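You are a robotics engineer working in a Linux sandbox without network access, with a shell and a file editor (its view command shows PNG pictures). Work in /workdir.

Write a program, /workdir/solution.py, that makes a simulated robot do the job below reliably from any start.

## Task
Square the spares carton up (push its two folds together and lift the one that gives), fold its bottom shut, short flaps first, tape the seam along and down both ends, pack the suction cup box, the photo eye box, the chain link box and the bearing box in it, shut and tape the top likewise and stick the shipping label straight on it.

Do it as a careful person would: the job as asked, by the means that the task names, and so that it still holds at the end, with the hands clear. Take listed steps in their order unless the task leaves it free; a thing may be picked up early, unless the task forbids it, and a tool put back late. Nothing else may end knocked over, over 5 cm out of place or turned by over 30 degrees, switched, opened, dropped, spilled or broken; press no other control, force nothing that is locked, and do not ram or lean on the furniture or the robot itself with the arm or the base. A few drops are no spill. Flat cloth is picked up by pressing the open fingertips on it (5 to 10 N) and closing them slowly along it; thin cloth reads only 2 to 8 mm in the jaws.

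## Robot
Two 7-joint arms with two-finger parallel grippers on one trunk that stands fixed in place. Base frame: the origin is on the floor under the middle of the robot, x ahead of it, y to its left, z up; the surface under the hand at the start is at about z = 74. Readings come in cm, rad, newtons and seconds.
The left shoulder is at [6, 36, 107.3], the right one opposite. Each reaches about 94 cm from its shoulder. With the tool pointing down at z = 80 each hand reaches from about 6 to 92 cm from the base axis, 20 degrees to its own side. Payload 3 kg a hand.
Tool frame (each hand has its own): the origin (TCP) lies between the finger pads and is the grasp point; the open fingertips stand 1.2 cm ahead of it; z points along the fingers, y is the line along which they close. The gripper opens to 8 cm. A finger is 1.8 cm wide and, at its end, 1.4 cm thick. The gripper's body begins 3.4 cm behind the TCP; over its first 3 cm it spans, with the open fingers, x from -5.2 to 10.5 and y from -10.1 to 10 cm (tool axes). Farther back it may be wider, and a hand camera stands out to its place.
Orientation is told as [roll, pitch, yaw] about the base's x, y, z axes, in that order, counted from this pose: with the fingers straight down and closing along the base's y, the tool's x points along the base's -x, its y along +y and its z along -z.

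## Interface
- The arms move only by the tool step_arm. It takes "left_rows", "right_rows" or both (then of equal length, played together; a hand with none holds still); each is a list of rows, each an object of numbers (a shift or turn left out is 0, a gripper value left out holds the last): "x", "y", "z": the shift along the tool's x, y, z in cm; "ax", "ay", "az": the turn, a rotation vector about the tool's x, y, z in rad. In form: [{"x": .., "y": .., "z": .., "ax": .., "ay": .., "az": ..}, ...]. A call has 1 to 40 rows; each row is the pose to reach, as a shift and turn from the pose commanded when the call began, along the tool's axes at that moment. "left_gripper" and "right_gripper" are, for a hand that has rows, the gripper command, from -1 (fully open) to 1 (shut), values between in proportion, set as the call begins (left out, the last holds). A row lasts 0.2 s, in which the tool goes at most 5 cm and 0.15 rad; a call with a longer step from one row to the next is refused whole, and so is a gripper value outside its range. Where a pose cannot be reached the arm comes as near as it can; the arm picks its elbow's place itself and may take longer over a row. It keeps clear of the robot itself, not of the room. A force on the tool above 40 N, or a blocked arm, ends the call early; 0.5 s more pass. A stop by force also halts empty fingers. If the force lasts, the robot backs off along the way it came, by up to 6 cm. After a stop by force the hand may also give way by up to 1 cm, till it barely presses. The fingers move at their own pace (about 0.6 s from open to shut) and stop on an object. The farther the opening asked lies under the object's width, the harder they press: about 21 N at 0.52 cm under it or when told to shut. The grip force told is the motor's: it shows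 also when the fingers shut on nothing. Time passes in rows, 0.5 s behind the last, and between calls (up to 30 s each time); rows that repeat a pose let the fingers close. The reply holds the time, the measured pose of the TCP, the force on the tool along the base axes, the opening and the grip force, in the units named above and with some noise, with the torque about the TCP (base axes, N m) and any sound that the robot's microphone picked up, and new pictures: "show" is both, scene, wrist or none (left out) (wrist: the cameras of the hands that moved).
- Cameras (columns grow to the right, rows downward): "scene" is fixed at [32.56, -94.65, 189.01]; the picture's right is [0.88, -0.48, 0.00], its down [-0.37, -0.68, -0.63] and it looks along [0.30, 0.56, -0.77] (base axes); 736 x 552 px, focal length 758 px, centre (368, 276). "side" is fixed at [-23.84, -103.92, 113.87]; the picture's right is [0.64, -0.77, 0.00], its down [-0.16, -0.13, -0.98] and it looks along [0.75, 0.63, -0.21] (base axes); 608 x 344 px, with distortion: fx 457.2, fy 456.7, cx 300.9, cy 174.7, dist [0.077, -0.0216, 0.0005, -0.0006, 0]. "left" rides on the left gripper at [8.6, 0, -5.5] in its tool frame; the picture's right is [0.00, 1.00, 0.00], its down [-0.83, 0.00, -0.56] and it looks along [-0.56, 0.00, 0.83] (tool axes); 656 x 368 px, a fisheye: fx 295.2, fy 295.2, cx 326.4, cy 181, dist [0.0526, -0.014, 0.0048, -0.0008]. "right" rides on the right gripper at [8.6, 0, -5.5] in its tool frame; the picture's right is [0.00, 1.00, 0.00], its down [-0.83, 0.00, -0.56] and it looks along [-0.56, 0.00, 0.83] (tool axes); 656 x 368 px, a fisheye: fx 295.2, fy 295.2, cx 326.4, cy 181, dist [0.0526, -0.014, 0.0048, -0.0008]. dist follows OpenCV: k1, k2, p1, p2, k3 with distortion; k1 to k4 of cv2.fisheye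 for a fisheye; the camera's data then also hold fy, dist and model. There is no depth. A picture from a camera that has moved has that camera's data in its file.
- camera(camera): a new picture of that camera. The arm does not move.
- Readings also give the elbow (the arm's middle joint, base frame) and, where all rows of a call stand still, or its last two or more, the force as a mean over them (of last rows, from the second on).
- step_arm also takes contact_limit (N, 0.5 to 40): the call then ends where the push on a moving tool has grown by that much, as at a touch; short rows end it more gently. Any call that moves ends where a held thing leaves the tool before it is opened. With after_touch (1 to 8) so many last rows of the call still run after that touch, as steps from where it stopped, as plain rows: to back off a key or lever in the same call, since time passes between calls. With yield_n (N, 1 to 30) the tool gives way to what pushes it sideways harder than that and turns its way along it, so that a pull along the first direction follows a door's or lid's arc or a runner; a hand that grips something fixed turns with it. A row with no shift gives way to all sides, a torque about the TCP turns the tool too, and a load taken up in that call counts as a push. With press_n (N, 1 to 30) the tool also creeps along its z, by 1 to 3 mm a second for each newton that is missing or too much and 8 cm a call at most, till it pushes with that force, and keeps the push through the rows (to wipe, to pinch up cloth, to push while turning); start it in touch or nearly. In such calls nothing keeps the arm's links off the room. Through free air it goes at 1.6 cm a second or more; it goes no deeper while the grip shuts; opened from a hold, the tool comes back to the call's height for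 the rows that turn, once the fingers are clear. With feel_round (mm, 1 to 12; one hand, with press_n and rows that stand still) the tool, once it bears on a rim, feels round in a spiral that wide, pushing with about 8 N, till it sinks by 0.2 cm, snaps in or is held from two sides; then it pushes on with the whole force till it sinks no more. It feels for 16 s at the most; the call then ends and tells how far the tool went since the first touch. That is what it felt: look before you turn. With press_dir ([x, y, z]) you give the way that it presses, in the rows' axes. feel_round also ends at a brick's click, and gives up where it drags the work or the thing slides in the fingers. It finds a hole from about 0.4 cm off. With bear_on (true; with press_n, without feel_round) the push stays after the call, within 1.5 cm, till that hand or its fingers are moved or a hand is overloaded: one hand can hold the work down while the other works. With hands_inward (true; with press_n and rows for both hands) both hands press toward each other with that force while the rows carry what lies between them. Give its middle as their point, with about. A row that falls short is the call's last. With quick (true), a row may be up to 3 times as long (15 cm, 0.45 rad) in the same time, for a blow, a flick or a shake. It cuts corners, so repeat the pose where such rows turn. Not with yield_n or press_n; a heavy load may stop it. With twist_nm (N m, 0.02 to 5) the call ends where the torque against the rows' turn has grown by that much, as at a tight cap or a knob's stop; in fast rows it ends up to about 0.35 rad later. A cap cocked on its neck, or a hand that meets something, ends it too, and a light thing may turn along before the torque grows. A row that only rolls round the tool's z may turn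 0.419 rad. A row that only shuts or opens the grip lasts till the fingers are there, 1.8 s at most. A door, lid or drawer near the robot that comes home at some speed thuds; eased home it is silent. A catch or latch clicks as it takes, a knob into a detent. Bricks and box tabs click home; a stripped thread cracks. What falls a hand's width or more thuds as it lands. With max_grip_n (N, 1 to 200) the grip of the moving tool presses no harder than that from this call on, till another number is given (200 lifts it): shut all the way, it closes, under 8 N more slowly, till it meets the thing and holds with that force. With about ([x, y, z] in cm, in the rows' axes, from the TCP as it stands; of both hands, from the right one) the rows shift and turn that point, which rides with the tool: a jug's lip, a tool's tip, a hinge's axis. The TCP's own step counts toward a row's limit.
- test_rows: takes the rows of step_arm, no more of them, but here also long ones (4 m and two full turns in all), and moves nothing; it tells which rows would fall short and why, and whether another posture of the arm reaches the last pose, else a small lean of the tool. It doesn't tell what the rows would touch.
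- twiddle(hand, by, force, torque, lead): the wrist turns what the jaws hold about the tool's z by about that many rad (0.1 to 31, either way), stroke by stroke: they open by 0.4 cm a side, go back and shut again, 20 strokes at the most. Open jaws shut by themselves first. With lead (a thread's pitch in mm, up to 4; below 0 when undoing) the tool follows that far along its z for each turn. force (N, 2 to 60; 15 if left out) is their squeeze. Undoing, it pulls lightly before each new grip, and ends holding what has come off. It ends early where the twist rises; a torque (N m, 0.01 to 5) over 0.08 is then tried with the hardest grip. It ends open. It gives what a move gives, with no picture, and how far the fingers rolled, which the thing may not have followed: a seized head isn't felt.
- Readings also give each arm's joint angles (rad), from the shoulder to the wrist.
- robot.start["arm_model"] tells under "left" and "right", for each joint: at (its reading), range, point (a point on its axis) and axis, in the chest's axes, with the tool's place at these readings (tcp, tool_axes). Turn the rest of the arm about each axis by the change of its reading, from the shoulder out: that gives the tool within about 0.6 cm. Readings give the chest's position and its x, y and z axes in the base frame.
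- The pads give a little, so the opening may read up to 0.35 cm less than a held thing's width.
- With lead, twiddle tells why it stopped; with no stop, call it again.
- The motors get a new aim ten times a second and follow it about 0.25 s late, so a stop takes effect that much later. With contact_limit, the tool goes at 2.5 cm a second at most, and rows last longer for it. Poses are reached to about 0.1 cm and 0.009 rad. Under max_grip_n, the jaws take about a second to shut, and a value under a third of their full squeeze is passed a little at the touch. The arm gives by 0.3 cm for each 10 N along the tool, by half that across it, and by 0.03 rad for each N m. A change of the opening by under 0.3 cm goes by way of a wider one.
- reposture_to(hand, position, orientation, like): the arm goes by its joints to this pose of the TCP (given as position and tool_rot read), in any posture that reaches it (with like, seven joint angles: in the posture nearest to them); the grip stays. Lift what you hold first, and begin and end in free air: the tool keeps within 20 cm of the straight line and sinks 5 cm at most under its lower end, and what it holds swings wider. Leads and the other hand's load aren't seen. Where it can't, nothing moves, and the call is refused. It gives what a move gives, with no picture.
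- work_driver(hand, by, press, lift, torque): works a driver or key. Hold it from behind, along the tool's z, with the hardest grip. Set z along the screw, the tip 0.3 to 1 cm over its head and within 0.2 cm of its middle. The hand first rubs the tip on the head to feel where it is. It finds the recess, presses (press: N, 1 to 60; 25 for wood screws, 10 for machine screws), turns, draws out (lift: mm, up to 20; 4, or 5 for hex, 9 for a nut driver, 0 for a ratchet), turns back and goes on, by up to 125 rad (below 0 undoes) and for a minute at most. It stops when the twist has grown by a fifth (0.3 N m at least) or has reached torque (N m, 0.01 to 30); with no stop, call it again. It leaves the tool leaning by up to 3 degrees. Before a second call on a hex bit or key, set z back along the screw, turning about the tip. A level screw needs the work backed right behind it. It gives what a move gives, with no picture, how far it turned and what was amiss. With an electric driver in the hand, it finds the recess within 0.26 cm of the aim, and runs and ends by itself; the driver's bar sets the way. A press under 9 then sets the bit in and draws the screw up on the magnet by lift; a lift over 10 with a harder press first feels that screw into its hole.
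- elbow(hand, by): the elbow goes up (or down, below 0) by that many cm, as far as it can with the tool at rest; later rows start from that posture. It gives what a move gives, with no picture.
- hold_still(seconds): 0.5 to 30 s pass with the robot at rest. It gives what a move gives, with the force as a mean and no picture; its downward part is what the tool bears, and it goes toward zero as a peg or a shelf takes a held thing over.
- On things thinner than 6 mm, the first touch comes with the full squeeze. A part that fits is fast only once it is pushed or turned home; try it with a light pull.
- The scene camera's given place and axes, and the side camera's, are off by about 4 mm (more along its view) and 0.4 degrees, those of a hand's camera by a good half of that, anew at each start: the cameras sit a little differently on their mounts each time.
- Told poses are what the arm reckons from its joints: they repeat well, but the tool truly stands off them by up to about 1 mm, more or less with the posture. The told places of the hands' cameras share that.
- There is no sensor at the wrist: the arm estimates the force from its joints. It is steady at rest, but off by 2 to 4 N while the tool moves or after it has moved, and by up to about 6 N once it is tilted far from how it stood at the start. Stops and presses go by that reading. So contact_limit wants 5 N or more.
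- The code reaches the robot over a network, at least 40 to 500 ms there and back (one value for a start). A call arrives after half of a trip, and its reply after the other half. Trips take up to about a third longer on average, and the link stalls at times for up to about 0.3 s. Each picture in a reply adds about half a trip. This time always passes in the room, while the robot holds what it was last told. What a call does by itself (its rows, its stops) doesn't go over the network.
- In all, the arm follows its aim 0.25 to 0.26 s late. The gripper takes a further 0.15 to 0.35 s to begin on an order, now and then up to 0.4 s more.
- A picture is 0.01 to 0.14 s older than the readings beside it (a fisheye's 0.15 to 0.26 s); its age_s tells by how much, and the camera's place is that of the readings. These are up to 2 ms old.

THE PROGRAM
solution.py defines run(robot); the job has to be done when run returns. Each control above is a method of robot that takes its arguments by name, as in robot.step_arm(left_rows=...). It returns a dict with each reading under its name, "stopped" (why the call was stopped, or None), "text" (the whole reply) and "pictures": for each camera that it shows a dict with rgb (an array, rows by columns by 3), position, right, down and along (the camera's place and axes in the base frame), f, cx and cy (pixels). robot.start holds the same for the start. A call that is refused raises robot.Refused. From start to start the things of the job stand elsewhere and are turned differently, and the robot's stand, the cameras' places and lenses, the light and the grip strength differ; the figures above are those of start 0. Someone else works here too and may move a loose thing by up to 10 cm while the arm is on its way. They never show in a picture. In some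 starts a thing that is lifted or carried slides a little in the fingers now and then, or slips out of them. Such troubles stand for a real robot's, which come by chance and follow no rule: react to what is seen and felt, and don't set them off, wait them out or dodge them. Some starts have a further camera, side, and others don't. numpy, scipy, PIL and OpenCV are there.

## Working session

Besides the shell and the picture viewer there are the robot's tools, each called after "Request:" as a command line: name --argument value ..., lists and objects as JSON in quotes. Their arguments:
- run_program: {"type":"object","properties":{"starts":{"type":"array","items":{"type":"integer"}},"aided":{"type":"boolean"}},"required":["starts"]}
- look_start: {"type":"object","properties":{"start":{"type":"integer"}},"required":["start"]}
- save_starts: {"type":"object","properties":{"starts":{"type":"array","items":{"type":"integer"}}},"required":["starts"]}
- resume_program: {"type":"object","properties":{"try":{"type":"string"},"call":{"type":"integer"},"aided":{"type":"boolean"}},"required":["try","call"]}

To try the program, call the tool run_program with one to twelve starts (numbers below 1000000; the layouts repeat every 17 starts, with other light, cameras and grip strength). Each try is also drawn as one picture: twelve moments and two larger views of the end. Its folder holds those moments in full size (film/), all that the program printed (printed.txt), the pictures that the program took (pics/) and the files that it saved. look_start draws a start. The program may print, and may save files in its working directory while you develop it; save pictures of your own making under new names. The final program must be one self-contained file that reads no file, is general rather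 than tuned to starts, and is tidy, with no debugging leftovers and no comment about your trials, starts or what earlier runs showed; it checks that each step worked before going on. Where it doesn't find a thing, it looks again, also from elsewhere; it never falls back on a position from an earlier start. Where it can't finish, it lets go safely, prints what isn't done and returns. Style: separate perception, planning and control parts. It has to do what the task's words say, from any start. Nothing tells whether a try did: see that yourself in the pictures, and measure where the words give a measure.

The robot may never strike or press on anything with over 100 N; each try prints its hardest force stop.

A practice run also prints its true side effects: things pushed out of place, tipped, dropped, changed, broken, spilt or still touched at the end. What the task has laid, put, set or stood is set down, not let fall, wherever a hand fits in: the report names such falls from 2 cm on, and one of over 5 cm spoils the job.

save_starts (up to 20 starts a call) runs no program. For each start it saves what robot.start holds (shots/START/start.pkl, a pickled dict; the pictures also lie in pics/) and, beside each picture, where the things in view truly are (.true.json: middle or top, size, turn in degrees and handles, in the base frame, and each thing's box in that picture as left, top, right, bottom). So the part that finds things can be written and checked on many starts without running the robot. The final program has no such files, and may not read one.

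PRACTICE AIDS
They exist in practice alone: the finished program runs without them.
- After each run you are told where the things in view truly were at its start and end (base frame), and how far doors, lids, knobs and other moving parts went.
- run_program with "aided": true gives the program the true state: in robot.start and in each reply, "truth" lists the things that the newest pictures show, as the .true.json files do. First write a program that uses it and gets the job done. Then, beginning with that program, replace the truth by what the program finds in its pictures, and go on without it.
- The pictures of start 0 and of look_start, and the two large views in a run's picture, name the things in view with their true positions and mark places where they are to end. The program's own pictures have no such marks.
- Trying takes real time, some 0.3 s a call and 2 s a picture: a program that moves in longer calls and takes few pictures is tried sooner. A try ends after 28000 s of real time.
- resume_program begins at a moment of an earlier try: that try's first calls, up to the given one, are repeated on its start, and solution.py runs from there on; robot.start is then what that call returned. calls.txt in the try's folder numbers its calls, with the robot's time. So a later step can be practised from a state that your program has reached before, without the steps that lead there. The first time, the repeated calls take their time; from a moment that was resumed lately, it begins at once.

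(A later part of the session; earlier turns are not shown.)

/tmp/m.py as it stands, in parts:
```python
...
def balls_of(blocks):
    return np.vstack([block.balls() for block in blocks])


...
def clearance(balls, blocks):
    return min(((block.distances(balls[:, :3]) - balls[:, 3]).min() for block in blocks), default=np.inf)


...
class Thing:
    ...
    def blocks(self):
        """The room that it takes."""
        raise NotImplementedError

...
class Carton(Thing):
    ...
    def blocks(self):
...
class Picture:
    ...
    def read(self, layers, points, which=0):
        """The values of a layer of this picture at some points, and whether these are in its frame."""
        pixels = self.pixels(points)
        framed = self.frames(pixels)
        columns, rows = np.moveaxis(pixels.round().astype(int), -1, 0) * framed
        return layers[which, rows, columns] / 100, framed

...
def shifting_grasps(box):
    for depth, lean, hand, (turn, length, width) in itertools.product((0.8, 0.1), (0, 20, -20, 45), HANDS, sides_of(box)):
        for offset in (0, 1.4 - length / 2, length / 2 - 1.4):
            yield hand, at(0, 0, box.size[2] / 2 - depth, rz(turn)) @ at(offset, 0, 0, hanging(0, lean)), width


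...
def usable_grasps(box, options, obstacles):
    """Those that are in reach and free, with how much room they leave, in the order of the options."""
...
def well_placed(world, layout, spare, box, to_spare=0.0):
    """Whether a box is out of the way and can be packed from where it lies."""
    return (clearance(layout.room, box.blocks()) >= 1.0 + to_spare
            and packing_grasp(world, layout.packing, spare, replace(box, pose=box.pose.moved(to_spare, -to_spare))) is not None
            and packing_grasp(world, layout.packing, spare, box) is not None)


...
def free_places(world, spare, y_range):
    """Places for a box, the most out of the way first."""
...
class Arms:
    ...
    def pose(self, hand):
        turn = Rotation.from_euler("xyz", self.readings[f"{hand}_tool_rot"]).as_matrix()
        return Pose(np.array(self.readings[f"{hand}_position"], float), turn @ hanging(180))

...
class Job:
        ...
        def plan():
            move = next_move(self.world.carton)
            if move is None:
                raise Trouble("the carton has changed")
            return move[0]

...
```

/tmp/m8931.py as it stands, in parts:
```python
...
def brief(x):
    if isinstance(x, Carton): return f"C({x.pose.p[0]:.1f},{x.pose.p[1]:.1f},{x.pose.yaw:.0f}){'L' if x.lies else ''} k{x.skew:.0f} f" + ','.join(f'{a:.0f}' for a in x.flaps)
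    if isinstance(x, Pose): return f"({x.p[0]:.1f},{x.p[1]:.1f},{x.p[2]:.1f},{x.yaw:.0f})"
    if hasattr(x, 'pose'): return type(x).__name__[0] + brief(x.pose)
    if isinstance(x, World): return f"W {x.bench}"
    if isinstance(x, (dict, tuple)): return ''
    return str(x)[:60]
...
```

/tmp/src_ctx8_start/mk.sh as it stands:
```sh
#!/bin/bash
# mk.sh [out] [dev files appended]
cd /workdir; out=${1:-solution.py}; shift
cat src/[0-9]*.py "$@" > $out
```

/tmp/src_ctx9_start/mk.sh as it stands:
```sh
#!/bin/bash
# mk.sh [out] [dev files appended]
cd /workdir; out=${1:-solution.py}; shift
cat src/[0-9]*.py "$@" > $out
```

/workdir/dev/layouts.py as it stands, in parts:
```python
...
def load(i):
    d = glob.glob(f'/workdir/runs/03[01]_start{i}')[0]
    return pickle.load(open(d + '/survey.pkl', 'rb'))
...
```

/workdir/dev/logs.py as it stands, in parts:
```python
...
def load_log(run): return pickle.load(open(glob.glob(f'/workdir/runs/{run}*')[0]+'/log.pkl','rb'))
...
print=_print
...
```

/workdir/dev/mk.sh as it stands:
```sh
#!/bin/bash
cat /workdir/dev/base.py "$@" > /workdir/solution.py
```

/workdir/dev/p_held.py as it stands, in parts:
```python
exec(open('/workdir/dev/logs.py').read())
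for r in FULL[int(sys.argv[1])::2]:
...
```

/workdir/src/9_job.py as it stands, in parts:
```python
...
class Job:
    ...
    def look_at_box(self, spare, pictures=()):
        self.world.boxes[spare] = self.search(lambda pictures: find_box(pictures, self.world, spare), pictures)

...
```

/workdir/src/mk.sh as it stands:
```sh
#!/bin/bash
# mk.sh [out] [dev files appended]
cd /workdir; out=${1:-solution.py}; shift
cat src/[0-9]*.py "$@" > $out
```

Request:
run_program --starts '[34,35,37,38,39,40]' --aided true

```text
start 34: the program ran to its end; ended at 1753 s after 859 calls; force stops 0; side effects: none; picture: runs/052_start34/film.png
truly, at the start (base frame, cm): spares carton middle [76.4, -23.7, 74.2], turned -109.0 degrees; suction cup box middle [75.5, -4.4, 75.8], turned -122.0 degrees; spares carton inside top [72.2, -22.2, 81.8], turned -109.0 degrees; photo eye box middle [72.8, 9.1, 75.5], turned 73.0 degrees; chain link box middle [63.3, 9.3, 75.3], turned 4.0 degrees; bearing box middle [83.1, 18.2, 75.7], turned -81.0 degrees; shipping label middle [89.0, 1.3, 81.5], turned -103.0 degrees; spares carton back bottom flap middle [63.1, -35.0, 75.1], turned to 0.0 degrees (shut 90.0, open 0.0); spares carton right bottom flap middle [62.4, -38.4, 74.4], turned to -0.0 degrees (shut 90.0, open 0.0); spares carton back wall middle [71.5, -37.9, 75.1], turned to 178.0 degrees (shut 90.0, open 0.0); spares carton right wall middle [70.4, -41.2, 74.4], turned to 2.0 degrees (shut 90.0, open 0.0); spares carton front bottom flap middle [68.0, -20.8, 74.2], turned to 0.0 degrees (shut 90.0, open 0.0); spares carton back top flap middle [79.9, -40.7, 75.1], turned to 0.0 degrees (shut 90.0, open 0.0); spares carton right top flap middle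 [78.4, -43.9, 74.4], turned to -0.0 degrees (shut 90.0, open 0.0); spares carton left bottom flap middle [69.5, -17.6, 74.8], turned to 0.0 degrees (shut 90.0, open 0.0); spares carton left wall middle [77.5, -20.4, 74.8], turned to 2.0 degrees (shut 90.0, open 0.0)
truly, at the end (base frame, cm): spares carton middle [72.3, -33.6, 79.2], turned -80.0 degrees; suction cup box middle [67.9, -34.2, 76.2], turned 10.0 degrees; spares carton inside top [64.7, -34.9, 74.8], turned -80.0 degrees; photo eye box middle [67.6, -34.3, 79.4], turned -170.0 degrees; chain link box middle [59.7, -35.8, 75.6], turned 99.0 degrees; bearing box middle [59.9, -35.8, 78.6], turned 9.0 degrees; shipping label middle [68.1, -34.9, 84.5], turned 11.0 degrees; spares carton right top flap middle [66.0, -42.2, 83.9], turned to 89.9 degrees (shut 90.0, open 0.0); spares carton back top flap middle [60.9, -35.6, 84.3], turned to 90.2 degrees (shut 90.0, open 0.0); spares carton right wall middle [66.6, -45.9, 79.2], turned to 89.8 degrees (shut 90.0, open 0.0); spares carton front top flap middle [68.5, -34.2, 84.3], turned to 90.2 degrees (shut 90.0, open 0.0); spares carton back wall middle [57.2, -36.2, 79.2], turned to 90.2 degrees (shut 90.0, open 0.0); spares carton left top flap middle [63.5, -27.6, 83.9], turned to 89.9 degrees (shut 90.0, open 0.0); spares carton right bottom flap middle [66.0, -42.2, 74.5], turned to 89.7 degrees (shut 90.0, open 0.0); spares carton back bottom flap middle [60.9, -35.6, 74.2], turned to 90.0 degrees (shut 90.0, open 0.0); spares carton front bottom flap middle [68.5, -34.2, 74.2], turned to 90.0 degrees (shut 90.0, open 0.0)
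truly, parts that move: spares carton back bottom flap turns from 90 (shut) to 0 (open) degrees: 0 at the start, -10.1 to 90.3 on the way, 90 at the end; spares carton right bottom flap turns from 90 (shut) to 0 (open) degrees: -0 at the start, -5.8 to 124.1 on the way, 89.7 at the end; spares carton back wall turns from 90 (shut) to 0 (open) degrees: 178 at the start, 45 to 178 on the way, 90.2 at the end; spares carton right wall turns from 90 (shut) to 0 (open) degrees: 2 at the start, 2 to 135 on the way, 89.8 at the end; spares carton front bottom flap turns from 90 (shut) to 0 (open) degrees: 0 at the start, -1.4 to 90.3 on the way, 90 at the end; spares carton back top flap turns from 90 (shut) to 0 (open) degrees: 0 at the start, -136.4 to 90.3 on the way, 90.2 at the end; spares carton right top flap turns from 90 (shut) to 0 (open) degrees: -0 at the start, -5.2 to 122 on the way, 89.9 at the end; spares carton left bottom flap turns from 90 (shut) to 0 (open) degrees: 0 at the start, -4.3 to 122 on the way, 89.7 at the end
  [1107] TROUBLE s9 stopped in row 2 (left hand): the force on the tool changed by as much as was asked < pack:2272 put_in:2289 take:2222 taking_box:1384 [79. 30. 79.] [ 67. -30. 105.]
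  [1128] find_packed be None 
  [1716] find_label L(68.0,-34.9,84.5,101) e0.1/0 ON LID (-0.3,0.1,0.0,1)
  [1744] find_label L(68.0,-34.9,84.5,101) e0.1/0 ON LID (-0.4,0.1,0.0,1)
DONE clock 1753 calls 859 pics 110 real 1951 cpu 221

start 35: the program ran to its end; ended at 1677 s after 832 calls; force stops 0; side effects: none; picture: runs/052_start35/film.png
truly, at the start (base frame, cm): spares carton middle [67.5, -17.2, 74.2], turned -92.0 degrees; suction cup box middle [62.2, 8.7, 75.8], turned 61.0 degrees; spares carton inside top [63.1, -17.1, 81.8], turned -92.0 degrees; photo eye box middle [61.5, 30.3, 75.5], turned 2.0 degrees; chain link box middle [71.8, 13.5, 75.3], turned -84.0 degrees; bearing box middle [72.2, 24.8, 75.7], turned -92.0 degrees; shipping label middle [85.3, 0.4, 81.5], turned -98.0 degrees; spares carton back bottom flap middle [58.1, -31.9, 75.1], turned to 0.0 degrees (shut 90.0, open 0.0); spares carton right bottom flap middle [58.4, -35.4, 74.4], turned to -0.0 degrees (shut 90.0, open 0.0); spares carton front bottom flap middle [58.6, -16.9, 74.2], turned to 0.0 degrees (shut 90.0, open 0.0); spares carton left bottom flap middle [59.1, -13.4, 74.8], turned to 0.0 degrees (shut 90.0, open 0.0); spares carton back wall middle [67.0, -32.2, 75.1], turned to 178.0 degrees (shut 90.0, open 0.0); spares carton right wall middle [66.8, -35.7, 74.4], turned to 2.0 degrees (shut 90.0, open 0.0); spares carton left wall middle [67.6, -13.7, 74.8], turned to 2.0 degrees (shut 90.0, open 0.0); spares carton back top flap middle [75.8, -32.5, 75.1], turned to 0.0 degrees (shut 90.0, open 0.0); spares carton right top flap middle [75.3, -36.0, 74.4], turned to -0.0 degrees (shut 90.0, open 0.0)
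truly, at the end (base frame, cm): spares carton middle [71.1, -33.5, 79.3], turned -80.0 degrees; suction cup box middle [66.6, -34.4, 76.2], turned 10.0 degrees; spares carton inside top [63.5, -34.9, 74.8], turned -80.0 degrees; photo eye box middle [66.4, -34.4, 79.5], turned 10.0 degrees; chain link box middle [58.4, -35.7, 75.6], turned -80.0 degrees; bearing box middle [58.7, -35.6, 78.6], turned 10.0 degrees; shipping label middle [66.8, -34.1, 84.5], turned -170.0 degrees; spares carton right top flap middle [64.8, -42.1, 83.9], turned to 89.9 degrees (shut 90.0, open 0.0); spares carton back top flap middle [59.7, -35.5, 84.3], turned to 90.1 degrees (shut 90.0, open 0.0); spares carton right wall middle [65.4, -45.9, 79.2], turned to 89.9 degrees (shut 90.0, open 0.0); spares carton front top flap middle [67.3, -34.2, 84.3], turned to 90.2 degrees (shut 90.0, open 0.0); spares carton back wall middle [56.0, -36.2, 79.2], turned to 90.1 degrees (shut 90.0, open 0.0); spares carton left top flap middle [62.3, -27.6, 83.9], turned to 89.9 degrees (shut 90.0, open 0.0); spares carton right bottom flap middle [64.8, -42.1, 74.5], turned to 89.7 degrees (shut 90.0, open 0.0); spares carton back bottom flap middle [59.7, -35.5, 74.2], turned to 89.9 degrees (shut 90.0, open 0.0); red tape gun middle [77.2, -52.5, 76.9], turned 22.0 degrees
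truly, parts that move: spares carton back bottom flap turns from 90 (shut) to 0 (open) degrees: 0 at the start, -10 to 90.3 on the way, 89.9 at the end; spares carton right bottom flap turns from 90 (shut) to 0 (open) degrees: -0 at the start, -4.9 to 123.3 on the way, 89.7 at the end; spares carton front bottom flap turns from 90 (shut) to 0 (open) degrees: 0 at the start, -1.3 to 90.3 on the way, 90 at the end; spares carton left bottom flap turns from 90 (shut) to 0 (open) degrees: 0 at the start, -4.7 to 120.5 on the way, 89.7 at the end; spares carton back wall turns from 90 (shut) to 0 (open) degrees: 178 at the start, 45 to 178 on the way, 90.1 at the end; spares carton right wall turns from 90 (shut) to 0 (open) degrees: 2 at the start, 2 to 135 on the way, 89.9 at the end; spares carton left wall turns from 90 (shut) to 0 (open) degrees: 2 at the start, 2 to 135 on the way, 89.9 at the end; spares carton back top flap turns from 90 (shut) to 0 (open) degrees: 0 at the start, -137.9 to 90.3 on the way, 90.1 at the end
  [257] TROUBLE s2 there is no free way for the arms < work:2183 close_in:2071 go_to_start:2060  [ 48.  42. 114.] [ 51. -33. 113.]
  [303] TROUBLE s2 there is no free way for the arms < work:2183 close_in:2071 go_to_start:2060  [ 48.  42. 114.] [ 51. -33. 112.]
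  [758] find_gun None 
  [1640] find_label L(66.8,-34.3,84.5,100) e0.2/0 ON LID (0.3,0.1,0.0,0)
  [1672] find_label L(66.9,-34.3,84.5,100) e0.2/0 ON LID (0.3,0.1,0.0,0)
DONE clock 1676 calls 832 pics 106 real 1871 cpu 225

start 37: the program ran to its end; ended at 1479 s after 786 calls; force stops 0; side effects: none; picture: runs/052_start37/film.png
truly, at the start (base frame, cm): spares carton middle [71.6, -32.7, 74.2], turned -95.0 degrees; suction cup box middle [59.7, -3.7, 75.8], turned -122.0 degrees; spares carton inside top [67.2, -32.3, 81.8], turned -95.0 degrees; photo eye box middle [62.1, 14.6, 75.5], turned -163.0 degrees; chain link box middle [70.0, -10.8, 75.3], turned -137.0 degrees; bearing box middle [69.0, -1.0, 75.7], turned -164.0 degrees; shipping label middle [83.6, -5.0, 81.5], turned -96.0 degrees; spares carton back bottom flap middle [61.5, -46.9, 75.1], turned to 0.0 degrees (shut 90.0, open 0.0); spares carton right bottom flap middle [61.6, -50.4, 74.4], turned to -0.0 degrees (shut 90.0, open 0.0); spares carton front bottom flap middle [62.7, -31.9, 74.2], turned to 0.0 degrees (shut 90.0, open 0.0); spares carton back wall middle [70.3, -47.6, 75.1], turned to 178.0 degrees (shut 90.0, open 0.0); spares carton left bottom flap middle [63.4, -28.5, 74.8], turned to 0.0 degrees (shut 90.0, open 0.0); spares carton right wall middle [70.1, -51.1, 74.4], turned to 2.0 degrees (shut 90.0, open 0.0); spares carton left wall middle [71.9, -29.2, 74.8], turned to 2.0 degrees (shut 90.0, open 0.0); spares carton back top flap middle [79.2, -48.4, 75.1], turned to 0.0 degrees (shut 90.0, open 0.0); spares carton right top flap middle [78.5, -51.8, 74.4], turned to -0.0 degrees (shut 90.0, open 0.0)
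truly, at the end (base frame, cm): spares carton middle [73.1, -11.9, 79.2], turned -60.0 degrees; suction cup box middle [69.1, -14.0, 76.1], turned -150.0 degrees; spares carton inside top [66.4, -15.7, 74.8], turned -60.0 degrees; photo eye box middle [68.9, -14.1, 79.4], turned -150.0 degrees; chain link box middle [62.0, -18.1, 75.8], turned -59.0 degrees; bearing box middle [62.1, -18.1, 78.8], turned -60.0 degrees; shipping label middle [83.6, -5.0, 81.5], turned -96.0 degrees; spares carton back top flap middle [61.7, -18.5, 87.4], turned to 35.2 degrees (shut 90.0, open 0.0); spares carton right top flap middle [70.1, -22.1, 84.1], turned to 87.0 degrees (shut 90.0, open 0.0); spares carton front top flap middle [70.5, -13.4, 86.7], turned to 51.3 degrees (shut 90.0, open 0.0); spares carton right wall middle [71.9, -25.5, 79.2], turned to 89.8 degrees (shut 90.0, open 0.0); spares carton left top flap middle [62.8, -9.3, 84.1], turned to 87.1 degrees (shut 90.0, open 0.0); red tape gun middle [78.5, -39.0, 82.6], turned 125.0 degrees; spares carton back wall middle [59.7, -19.5, 79.2], turned to 90.2 degrees (shut 90.0, open 0.0); spares carton right bottom flap middle [70.1, -22.1, 74.5], turned to 89.7 degrees (shut 90.0, open 0.0); spares carton back bottom flap middle [63.1, -17.7, 74.2], turned to 90.0 degrees (shut 90.0, open 0.0)
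truly, parts that move: spares carton back bottom flap turns from 90 (shut) to 0 (open) degrees: 0 at the start, -9.7 to 90.3 on the way, 90 at the end; spares carton right bottom flap turns from 90 (shut) to 0 (open) degrees: -0 at the start, -5.5 to 124.7 on the way, 89.7 at the end; spares carton front bottom flap turns from 90 (shut) to 0 (open) degrees: 0 at the start, -1.3 to 90.3 on the way, 90 at the end; spares carton back wall turns from 90 (shut) to 0 (open) degrees: 178 at the start, 45 to 178 on the way, 90.2 at the end; spares carton left bottom flap turns from 90 (shut) to 0 (open) degrees: 0 at the start, -4.8 to 122 on the way, 89.7 at the end; spares carton right wall turns from 90 (shut) to 0 (open) degrees: 2 at the start, 2 to 135 on the way, 89.8 at the end; spares carton left wall turns from 90 (shut) to 0 (open) degrees: 2 at the start, 2 to 135 on the way, 89.8 at the end; spares carton back top flap turns from 90 (shut) to 0 (open) degrees: 0 at the start, -136.2 to 90.3 on the way, 35.2 at the end
  [127] TROUBLE s1 stopped in row 3 (left hand): the force on the tool changed by as much as was asked < shift:2234 set_down:2244 setting_box:1399 [74. 28. 78.] [ 69. -22. 113.]
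  [727] find_gun G(86.5,-62.4,76.9,27) e0.6 roller[-0.6 -0.8  0. ] OFF
  [1197] TROUBLE s10 there is no free way for the arms < work:2183 close_in:2071 go_to_start:2060  [ 65.   4. 103.] [ 55. -28. 118.]
  [1373] heard thud
  [1373] TROUBLE s11 stopped in row 9 (right hand): the held thing left the tool < tape:2307 use_gun:2370 run_tape:2392 roll:2383 [ 64. -12.  86.] [ 84. -47.  97.]
  [1382] find_gun None 
  [1413] find_gun None  6s
  [1463] find_gun None  9s
  [1463] TROUBLE s11 a thing is not to be seen < tape:2308 return_gun:2336 look_at_gun:2163  [ 48.  42. 114.] [ 68. -27. 104.]
FAILED clock 1479 calls 786 pics 106 real 1618 cpu 217

start 38: the program ran to its end; ended at 1651 s after 863 calls; force stops 0; side effects: none; picture: runs/052_start38/film.png
truly, at the start (base frame, cm): spares carton middle [65.0, -32.3, 74.2], turned -77.0 degrees; suction cup box middle [61.8, -3.1, 75.8], turned 52.0 degrees; spares carton inside top [60.7, -33.3, 81.8], turned -77.0 degrees; photo eye box middle [77.1, -10.5, 75.5], turned -20.0 degrees; chain link box middle [67.0, 15.4, 75.3], turned 35.0 degrees; bearing box middle [77.6, 1.2, 75.7], turned 12.0 degrees; shipping label middle [87.0, 3.6, 81.5], turned -92.0 degrees; spares carton front bottom flap middle [56.4, -34.3, 74.2], turned to 0.0 degrees (shut 90.0, open 0.0); spares carton left bottom flap middle [55.9, -30.8, 74.8], turned to 0.0 degrees (shut 90.0, open 0.0); spares carton back bottom flap middle [59.8, -48.9, 75.1], turned to 0.0 degrees (shut 90.0, open 0.0); spares carton right bottom flap middle [61.0, -52.2, 74.4], turned to -0.0 degrees (shut 90.0, open 0.0); spares carton left wall middle [64.2, -28.9, 74.8], turned to 2.0 degrees (shut 90.0, open 0.0); spares carton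 back wall middle [68.5, -46.9, 75.1], turned to 178.0 degrees (shut 90.0, open 0.0); spares carton right wall middle [69.3, -50.3, 74.4], turned to 2.0 degrees (shut 90.0, open 0.0); spares carton left top flap middle [72.5, -26.9, 74.8], turned to 0.0 degrees (shut 90.0, open 0.0); spares carton front top flap middle [73.7, -30.2, 74.2], turned to 0.0 degrees (shut 90.0, open 0.0)
truly, at the end (base frame, cm): spares carton middle [71.0, -33.5, 79.2], turned -80.0 degrees; suction cup box middle [66.5, -34.4, 76.1], turned 11.0 degrees; spares carton inside top [63.4, -34.9, 74.8], turned -80.0 degrees; photo eye box middle [66.2, -34.3, 79.4], turned 11.0 degrees; chain link box middle [58.3, -35.9, 75.6], turned 100.0 degrees; bearing box middle [58.7, -35.8, 78.6], turned 10.0 degrees; shipping label middle [66.7, -34.1, 84.5], turned -170.0 degrees; spares carton right top flap middle [64.7, -42.1, 83.9], turned to 89.9 degrees (shut 90.0, open 0.0); spares carton back top flap middle [59.6, -35.6, 84.3], turned to 90.2 degrees (shut 90.0, open 0.0); spares carton right wall middle [65.3, -45.9, 79.2], turned to 89.8 degrees (shut 90.0, open 0.0); spares carton front top flap middle [67.2, -34.2, 84.3], turned to 90.2 degrees (shut 90.0, open 0.0); spares carton back wall middle [55.8, -36.2, 79.2], turned to 90.2 degrees (shut 90.0, open 0.0); spares carton left top flap middle [62.1, -27.6, 83.9], turned to 89.9 degrees (shut 90.0, open 0.0); spares carton right bottom flap middle [64.7, -42.1, 74.5], turned to 89.7 degrees (shut 90.0, open 0.0); spares carton back bottom flap middle [59.6, -35.6, 74.2], turned to 90.0 degrees (shut 90.0, open 0.0); spares carton front bottom flap middle [67.2, -34.2, 74.2], turned to 90.0 degrees (shut 90.0, open 0.0)
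truly, parts that move: spares carton front bottom flap turns from 90 (shut) to 0 (open) degrees: 0 at the start, -1.5 to 90.3 on the way, 90 at the end; spares carton left bottom flap turns from 90 (shut) to 0 (open) degrees: 0 at the start, -5.6 to 120.7 on the way, 89.7 at the end; spares carton back bottom flap turns from 90 (shut) to 0 (open) degrees: 0 at the start, -10.2 to 90.3 on the way, 90 at the end; spares carton right bottom flap turns from 90 (shut) to 0 (open) degrees: -0 at the start, -4.3 to 121.4 on the way, 89.7 at the end; spares carton left wall turns from 90 (shut) to 0 (open) degrees: 2 at the start, 2 to 135 on the way, 89.8 at the end; spares carton back wall turns from 90 (shut) to 0 (open) degrees: 178 at the start, 45 to 178 on the way, 90.2 at the end; spares carton right wall turns from 90 (shut) to 0 (open) degrees: 2 at the start, 2 to 135 on the way, 89.8 at the end; spares carton left top flap turns from 90 (shut) to 0 (open) degrees: 0 at the start, -5.5 to 117 on the way, 89.9 at the end
  [359] find_carton C(64.8,-13.9,58) k89 f-3,1,-9,0 e0.2/0/9 OFF C(64.9,-13.8,59) k89 f0,-1,-0,-1 13s
  [1255] TROUBLE s11 nothing is felt where the carton should be < tape:2307 use_gun:2370 run_tape:2393  [ 64. -11.  86.] [ 82. -43.  90.]
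  [1306] is_taped False [0.  0.9 0. ]
  [1616] find_label L(66.6,-34.2,84.5,100) e0.2/0 ON LID (0.4,0.1,0.0,-0)
  [1647] find_label L(66.6,-34.2,84.5,100) e0.2/0 ON LID (0.3,0.1,0.0,-0)
DONE clock 1650 calls 863 pics 112 real 1917 cpu 238

start 39: the program ran to its end; ended at 891 s after 453 calls; force stops 0; side effects: none; picture: runs/052_start39/film.png
truly, at the start (base frame, cm): spares carton middle [68.6, -13.7, 74.2], turned -90.0 degrees; suction cup box middle [64.7, 3.9, 75.8], turned -78.0 degrees; spares carton inside top [64.1, -13.7, 81.8], turned -90.0 degrees; photo eye box middle [65.5, 29.1, 75.5], turned 75.0 degrees; chain link box middle [75.0, 4.5, 75.3], turned 11.0 degrees; bearing box middle [74.2, 21.3, 75.7], turned 172.0 degrees; shipping label middle [87.0, 3.7, 81.5], turned -68.0 degrees; spares carton back bottom flap middle [59.7, -28.7, 75.1], turned to 0.0 degrees (shut 90.0, open 0.0); spares carton right bottom flap middle [60.1, -32.2, 74.4], turned to -0.0 degrees (shut 90.0, open 0.0); spares carton back wall middle [68.6, -28.7, 75.1], turned to 178.0 degrees (shut 90.0, open 0.0); spares carton front bottom flap middle [59.7, -13.7, 74.2], turned to 0.0 degrees (shut 90.0, open 0.0); spares carton right wall middle [68.6, -32.2, 74.4], turned to 2.0 degrees (shut 90.0, open 0.0); spares carton left bottom flap middle [60.0, -10.2, 74.8], turned to 0.0 degrees (shut 90.0, open 0.0); spares carton left wall middle [68.5, -10.2, 74.8], turned to 2.0 degrees (shut 90.0, open 0.0); spares carton back top flap middle [77.5, -28.6, 75.1], turned to 0.0 degrees (shut 90.0, open 0.0); spares carton right top flap middle [77.1, -32.2, 74.4], turned to -0.0 degrees (shut 90.0, open 0.0)
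truly, at the end (base frame, cm): spares carton middle [69.3, -0.6, 79.2], turned -33.0 degrees; suction cup box middle [71.3, 5.4, 75.8], turned -1.0 degrees; spares carton inside top [65.1, -7.0, 74.8], turned -33.0 degrees; photo eye box middle [65.5, 29.1, 75.5], turned 75.0 degrees; chain link box middle [79.2, 31.1, 75.3], turned 0.0 degrees; bearing box middle [74.2, 21.3, 75.7], turned 172.0 degrees; shipping label middle [87.0, 3.7, 81.5], turned -68.0 degrees; spares carton back top flap middle [58.8, -16.5, 85.2], turned to -76.7 degrees (shut 90.0, open 0.0); spares carton right top flap middle [74.7, -13.3, 87.7], turned to -4.9 degrees (shut 90.0, open 0.0); spares carton back wall middle [60.9, -13.4, 79.2], turned to 90.1 degrees (shut 90.0, open 0.0); spares carton front top flap middle [69.4, -0.5, 88.1], turned to -1.3 degrees (shut 90.0, open 0.0); spares carton left top flap middle [55.5, -0.7, 87.7], turned to -5.0 degrees (shut 90.0, open 0.0); spares carton right wall middle [74.4, -13.2, 79.2], turned to 89.9 degrees (shut 90.0, open 0.0)
truly, parts that move: spares carton back bottom flap turns from 90 (shut) to 0 (open) degrees: 0 at the start, -9.3 to 90.4 on the way, 90 at the end; spares carton right bottom flap turns from 90 (shut) to 0 (open) degrees: -0 at the start, -4.5 to 121.6 on the way, 89.8 at the end; spares carton back wall turns from 90 (shut) to 0 (open) degrees: 178 at the start, 45 to 178 on the way, 90.1 at the end; spares carton front bottom flap turns from 90 (shut) to 0 (open) degrees: 0 at the start, -1.2 to 90.3 on the way, 90.1 at the end; spares carton right wall turns from 90 (shut) to 0 (open) degrees: 2 at the start, 2 to 135 on the way, 89.9 at the end; spares carton left bottom flap turns from 90 (shut) to 0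 (open) degrees: 0 at the start, -5.4 to 122.1 on the way, 89.8 at the end; spares carton left wall turns from 90 (shut) to 0 (open) degrees: 2 at the start, 2 to 135 on the way, 89.9 at the end; spares carton back top flap turns from 90 (shut) to 0 (open) degrees: 0 at the start, -136 to 1.6 on the way, -76.7 at the end
  [173] find_carton C(64.1,-27.6,0)L k2 f1,-0,-10,0 e0.2/0/10 OFF C(63.9,-27.7,0)L k2 f0,0,0,-0
  [624] find_gun None 
  [840] TROUBLE s6 the left hand does not hold what it should < pack:2272 put_in:2289 take:2222 taking_box:1385 [75. 13. 77.] [ 54. -56. 110.]
  [852] find_packed su None 
  [878] TROUBLE s6 the suction cup box does not get into the carton < pack:2280  [ 48.  42. 114.] [ 64. -30. 113.]
FAILED clock 891 calls 453 pics 65 real 983 cpu 135

start 40: the program ran to its end; ended at 1611 s after 840 calls; force stops 0; side effects: none; picture: runs/052_start40/film.png
truly, at the start (base frame, cm): spares carton middle [67.6, -36.3, 74.2], turned -94.0 degrees; suction cup box middle [93.6, -24.8, 75.8], turned 33.0 degrees; spares carton inside top [63.2, -36.0, 81.8], turned -94.0 degrees; photo eye box middle [66.1, -2.1, 75.5], turned 112.0 degrees; chain link box middle [74.7, -15.6, 75.3], turned -135.0 degrees; bearing box middle [64.0, -13.1, 75.7], turned -52.0 degrees; shipping label middle [85.9, -7.2, 81.5], turned -100.0 degrees; spares carton back bottom flap middle [57.8, -50.7, 75.1], turned to 0.0 degrees (shut 90.0, open 0.0); spares carton right bottom flap middle [57.9, -54.2, 74.4], turned to -0.0 degrees (shut 90.0, open 0.0); spares carton front bottom flap middle [58.7, -35.7, 74.2], turned to 0.0 degrees (shut 90.0, open 0.0); spares carton left bottom flap middle [59.4, -32.2, 74.8], turned to 0.0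 degrees (shut 90.0, open 0.0); spares carton back wall middle [66.6, -51.2, 75.1], turned to 178.0 degrees (shut 90.0, open 0.0); spares carton right wall middle [66.4, -54.8, 74.4], turned to 2.0 degrees (shut 90.0, open 0.0); spares carton left wall middle [67.8, -32.8, 74.8], turned to 2.0 degrees (shut 90.0, open 0.0); spares carton back top flap middle [75.5, -51.8, 75.1], turned to 0.0 degrees (shut 90.0, open 0.0); spares carton right top flap middle [74.9, -55.3, 74.4], turned to -0.0 degrees (shut 90.0, open 0.0)
truly, at the end (base frame, cm): spares carton middle [71.0, -33.6, 79.2], turned -80.0 degrees; suction cup box middle [66.6, -34.2, 76.2], turned 10.0 degrees; spares carton inside top [63.4, -34.9, 74.8], turned -80.0 degrees; photo eye box middle [66.2, -34.3, 79.5], turned -170.0 degrees; chain link box middle [58.4, -35.8, 75.6], turned -80.0 degrees; bearing box middle [58.7, -35.7, 78.6], turned 10.0 degrees; shipping label middle [66.6, -33.8, 84.5], turned -169.0 degrees; spares carton right top flap middle [64.7, -42.2, 83.9], turned to 89.9 degrees (shut 90.0, open 0.0); spares carton back top flap middle [59.6, -35.6, 84.3], turned to 90.1 degrees (shut 90.0, open 0.0); spares carton right wall middle [65.3, -45.9, 79.2], turned to 89.8 degrees (shut 90.0, open 0.0); spares carton front top flap middle [67.2, -34.2, 84.3], turned to 90.2 degrees (shut 90.0, open 0.0); spares carton back wall middle [55.8, -36.2, 79.2], turned to 90.2 degrees (shut 90.0, open 0.0); spares carton left top flap middle [62.2, -27.7, 83.9], turned to 89.9 degrees (shut 90.0, open 0.0); spares carton right bottom flap middle [64.7, -42.2, 74.5], turned to 89.7 degrees (shut 90.0, open 0.0); spares carton back bottom flap middle [59.6, -35.6, 74.2], turned to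 90.0 degrees (shut 90.0, open 0.0); red tape gun middle [75.7, -69.3, 76.9], turned 18.0 degrees
truly, parts that move: spares carton back bottom flap turns from 90 (shut) to 0 (open) degrees: 0 at the start, -10 to 90.3 on the way, 90 at the end; spares carton right bottom flap turns from 90 (shut) to 0 (open) degrees: -0 at the start, -5.6 to 125.2 on the way, 89.7 at the end; spares carton front bottom flap turns from 90 (shut) to 0 (open) degrees: 0 at the start, -0.6 to 90.3 on the way, 90 at the end; spares carton left bottom flap turns from 90 (shut) to 0 (open) degrees: 0 at the start, -4.3 to 123 on the way, 89.7 at the end; spares carton back wall turns from 90 (shut) to 0 (open) degrees: 178 at the start, 45 to 178 on the way, 90.2 at the end; spares carton right wall turns from 90 (shut) to 0 (open) degrees: 2 at the start, 2 to 135 on the way, 89.8 at the end; spares carton left wall turns from 90 (shut) to 0 (open) degrees: 2 at the start, 2 to 135 on the way, 89.8 at the end; spares carton back top flap turns from 90 (shut) to 0 (open) degrees: 0 at the start, -136.5 to 90.3 on the way, 90.1 at the end
  [1461] find_gun G(76.3,-68.9,76.9,16) e0.7 roller[-0.9  0.1  0. ] OFF
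  [1576] find_label L(66.7,-33.7,84.5,101) e0.2/0 ON LID (0.6,0.1,0.0,1)
  [1607] find_label L(66.6,-33.7,84.5,101) e0.1/0 ON LID (0.8,0.1,0.0,1)
DONE clock 1611 calls 840 pics 106 real 1775 cpu 215
```

```bash
cd /workdir
ls runs/052_start37 runs/052_start37/film; ls runs/052_start37/pics | tail -14; sed -n '/^11 /,$p' runs/052_start37/lines.txt | cut -c1-200; grep -h "felt\|find_held G" runs/052_start*/lines.txt | cut -c1-120 | awk '{printf "%s%s", $0, (/felt/? " ":"\n")}' | sed 's/  */ /g; s/find_held G([^)]*)//'
```

```text
runs/052_start37:
calls.txt
film
film.png
lines.txt
log.pkl
marks.pkl
pics
printed.txt
solution.py

runs/052_start37/film:
00_0s.png
01_36s.png
02_113s.png
03_166s.png
04_232s.png
05_325s.png
06_503s.png
07_705s.png
08_871s.png
09_1025s.png
10_1268s.png
11_1479s.png
815_left.json
815_left.png
819_left.json
819_left.png
824_left.json
824_left.png
828_right.json
828_right.png
831_right.json
831_right.png
835_right.json
835_right.png
841_right.json
841_right.png
11 taping the top [1315]
  [1327] find_gun G(86.3,-62.3,76.9,26) e0.6 roller[-0.5 -0.5  0. ]
  [1362] find_held G(82.2,-43.3,95.2,-150) e0.2 roller[ 0. -0. -0.] slid [ 0.1  0.  -0.3] 0
  [1362] track_carton C(66.5,-15.8,30) k91 f51,86,35,87 e0.1/0/0
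  [1373] heard thud
  [1373] TROUBLE s11 stopped in row 9 (right hand): the held thing left the tool < tape:2307 use_gun:2370 run_tape:2392 roll:2383 [ 64. -12.  86.] [ 84. -47.  97.]
  [1382] find_gun None 
  [1413] find_gun None  6s
  [1463] find_gun None  9s
  [1463] TROUBLE s11 a thing is not to be seen < tape:2308 return_gun:2336 look_at_gun:2163  [ 48.  42. 114.] [ 68. -27. 104.]
FAILED clock 1479 calls 786 pics 106 real 1618 cpu 217
 [602]  e0.3 roller[-0.1 0.1 -0.1] slid [ 0.1 0. -0.2] 1
 [626] felt 7 [ 4.15 -9.14 -5.68] [647] felt 7 [ 0.77 -1.97 4.37] [691] felt 9 [-3.18 5.98 -2.8 ] [1448]  e0.3 roller[ 0.1 0.1 -0.3] slid [-0. -0. -0.3] 0
 [1473] felt 7 [ 3.51 -8.5 -4.84] [1495] felt 8 [ 1.02 -3.71 5.14] [1541] felt 9 [-3.93 5.14 -2.36] [631]  e0.2 roller[-0.1 0.1 -0.2] slid [0.3 0. 0.1] 3
 [654] felt 6 [ 1.6 -5.24 -6.18] [676] felt 8 [-1.01 -0.98 4.79] [718] felt 8 [-4.95 7.03 -3.14] [1383]  e0.2 roller[ 0.1 0.2 -0.2] slid [0.1 0. 0.1] 2
 [1407] felt 7 [ 0.63 -5.67 -3.72] [1429] felt 8 [-3.82 -0.31 3.75] [1479] felt 12 [-7.03 8.86 -3.39] [606]  e0.2 roller[ 0.3 -0.1 0. ] slid [ 0.1 0. -0.3] 0
 [627] felt 7 [ 4.36 -6.29 -3.07] [647] felt 7 [1.14 1.34 4.15] [688] felt 8 [-3.69 7.65 -3.04] [1362]  e0.2 roller[ 0. -0. -0.] slid [ 0.1 0. -0.3] 0
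 [554]  e0.3 roller[ 0. -0. -0.3] slid [ 0.3 -0. 0.1] 4
 [575] felt 6 [ 3.88 -3.7 -7.11] [593] felt 6 [-0.18 2.81 1.39] [631] felt 6 [-2.88 9.41 -7.89] [1226]  e0.3 roller[ 0. 0.1 -0.4] slid [ 0.4 0. -0. ] 4
 [1255] TROUBLE s11 nothing is felt where the carton should be < tape:2307 use_gun:2370 run_tape:2393 [ 64. -11. 86.] [1384]  e0.3 roller[ 0.2 0. -0.3] slid [0.3 0. 0.1] 4
 [1407] felt 8 [ 2.93 -6.27 -5.24] [1428] felt 7 [-1.88 1.85 4.24] [1466] felt 6 [-2.25 7.28 -8.28] [502]  e0.1 roller[-0. -0. -0.] slid [ 0.7 0. -0.2] 3
 [524] felt 6 [ 3.31 -3.27 -0.97] [544] felt 7 [ 1.47 -0.97 10.24] [584] felt 7 [-1.74 5.3 -1.86] [650]  e0.2 roller[-0. -0.2 -0.1] slid [ 0.5 0. -0.6] 1
 [672] felt 7 [ 6.96 -6.86 -5.87] [693] felt 8 [1.75 0.4 5.44] [734] felt 9 [-0.86 8.69 -4.85] [1331]  e0.1 roller[ 0.1 -0. -0. ] slid [ 0.4 0. -0.3] 1
 [1352] felt 6 [ 4.66 -5.3 -5.53] [1373] felt 8 [1.68 0.69 4.82] [1420] felt 11 [-1.6 9.23 -4.22] 
```

View /workdir/runs/052_start37/film.png

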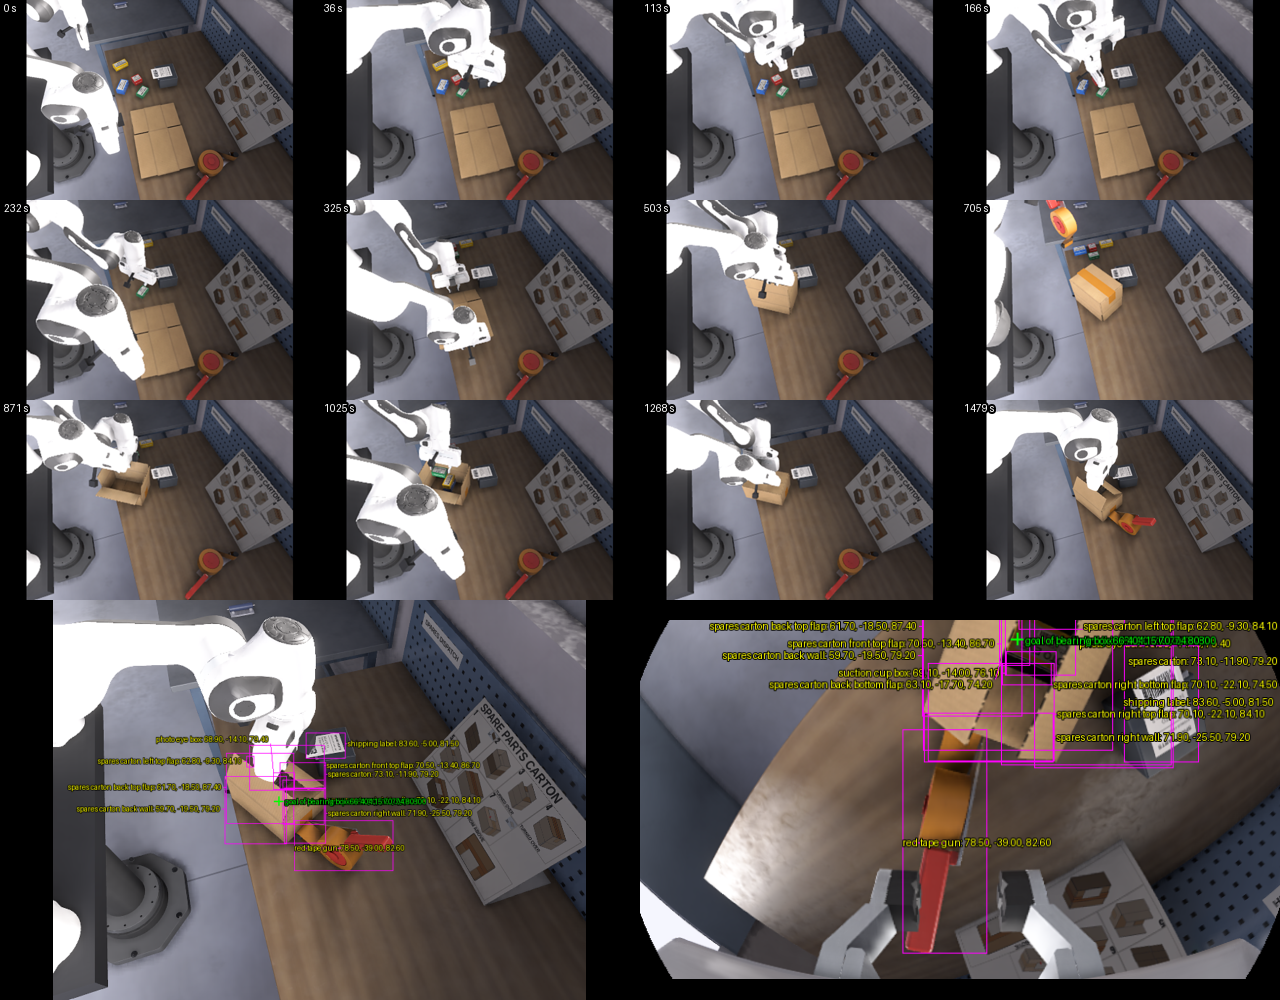

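```bash
cd /workdir && grep -c REFUSED runs/052_start*/lines.txt; grep -B1 -A1 REFUSED runs/052_start35/lines.txt | cut -c1-150 | head -24; awk '$2>1243 && $2<1258' runs/052_start38/calls.txt | head -3 | cut -c1-300
cat > /tmp/t.py <<'E'
exec(open('/workdir/dev/logs.py').read())
L=load_log('052_start39'); s,n,a,k,o=[x for x in L if x[1]=='find_box'][-1]; w=a[1]; w.boxes[a[2]]=o
lay=pickle.loads(zlib.decompress(base64.b64decode(pickle.load(open('runs/052_start39/marks.pkl','rb'))[6][1])))[2]
print({s.name[:2]:brief(b) for s,b in w.boxes.items()},brief(w.carton),brief(w.feeder),w.bench)
ob=w.blocks(without=[o]); g=list(usable_grasps(o,shifting_grasps(o),ob)); print(len(g),[(round(r,1),x.hand[0],round((o.pose@x.tool).heading)) for r,x in g][:12])
pl=list(free_places(w,a[2],(4,32))); print(len(pl),sum(well_placed(replace(w,boxes={**w.boxes,a[2]:p}),lay,a[2],p,1.0) for p in pl),clearance(balls_of(o.blocks()),ob))
E
OMP_NUM_THREADS=1 python3 /tmp/t.py
```

```text
runs/052_start34/lines.txt:3
runs/052_start35/lines.txt:21
runs/052_start37/lines.txt:15
runs/052_start38/lines.txt:3
runs/052_start39/lines.txt:3
runs/052_start40/lines.txt:3
  [158] track_carton C(67.3,-25.0,-2)L k2 f0,0,0,0 e0.3/0/0
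  [176] REFUSED reposture_to left it found no way there; nothing moved
  [178] REFUSED reposture_to left it found no way there; nothing moved
  [180] REFUSED reposture_to left it found no way there; nothing moved
  [184] find_carton C(61.0,-27.2,-1)L k2 f1,2,1,0 e0.0/0/2
--
  [231] find_carton C(61.1,-25.9,-1)L k30 f-1,3,-2,0 e0.2/0/3
  [241] REFUSED reposture_to right it found no way there; nothing moved
  [243] REFUSED reposture_to right it found no way there; nothing moved
  [245] REFUSED reposture_to right it found no way there; nothing moved
  [245] REFUSED reposture_to right it found no way there; nothing moved
  [247] REFUSED reposture_to right it found no way there; nothing moved
  [249] REFUSED reposture_to right it found no way there; nothing moved
  [253] REFUSED reposture_to right it found no way there; nothing moved
  [255] REFUSED reposture_to right it found no way there; nothing moved
  [257] REFUSED reposture_to right it found no way there; nothing moved
  [257] TROUBLE s2 there is no free way for the arms < work:2183 close_in:2071 go_to_start:2060  [ 48.  42. 114.] [ 51. -33. 113.]
  [276] find_carton C(61.2,-26.0,-1)L k31 f0,2,-3,0 e0.1/0/2
  [284] REFUSED reposture_to right it found no way there; nothing moved
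  [284] REFUSED reposture_to right it found no way there; nothing moved
  [289] REFUSED reposture_to right it found no way there; nothing moved
  [289] REFUSED reposture_to right it found no way there; nothing moved
  [291] REFUSED reposture_to right it found no way there; nothing moved
  [294] REFUSED reposture_to right it found no way there; nothing moved
645 1243.8 s step_arm
646 1245.0 s step_arm
647 1246.2 s step_arm
{'su': 'B(71.4,5.3,75.8,-1)', 'ph': 'B(65.5,28.9,75.5,75)', 'ch': 'B(79.3,31.2,75.3,-1)', 'be': 'B(74.3,21.2,75.7,-7)'} C(65.1,-7.1,57) k90 f-2,-3,-77,-3 F(87.0,3.6,81.5,23) Bench(front=np.float64(54.25), left=np.float64(47.75))
0 []
223 61 1.6644959761503335
```

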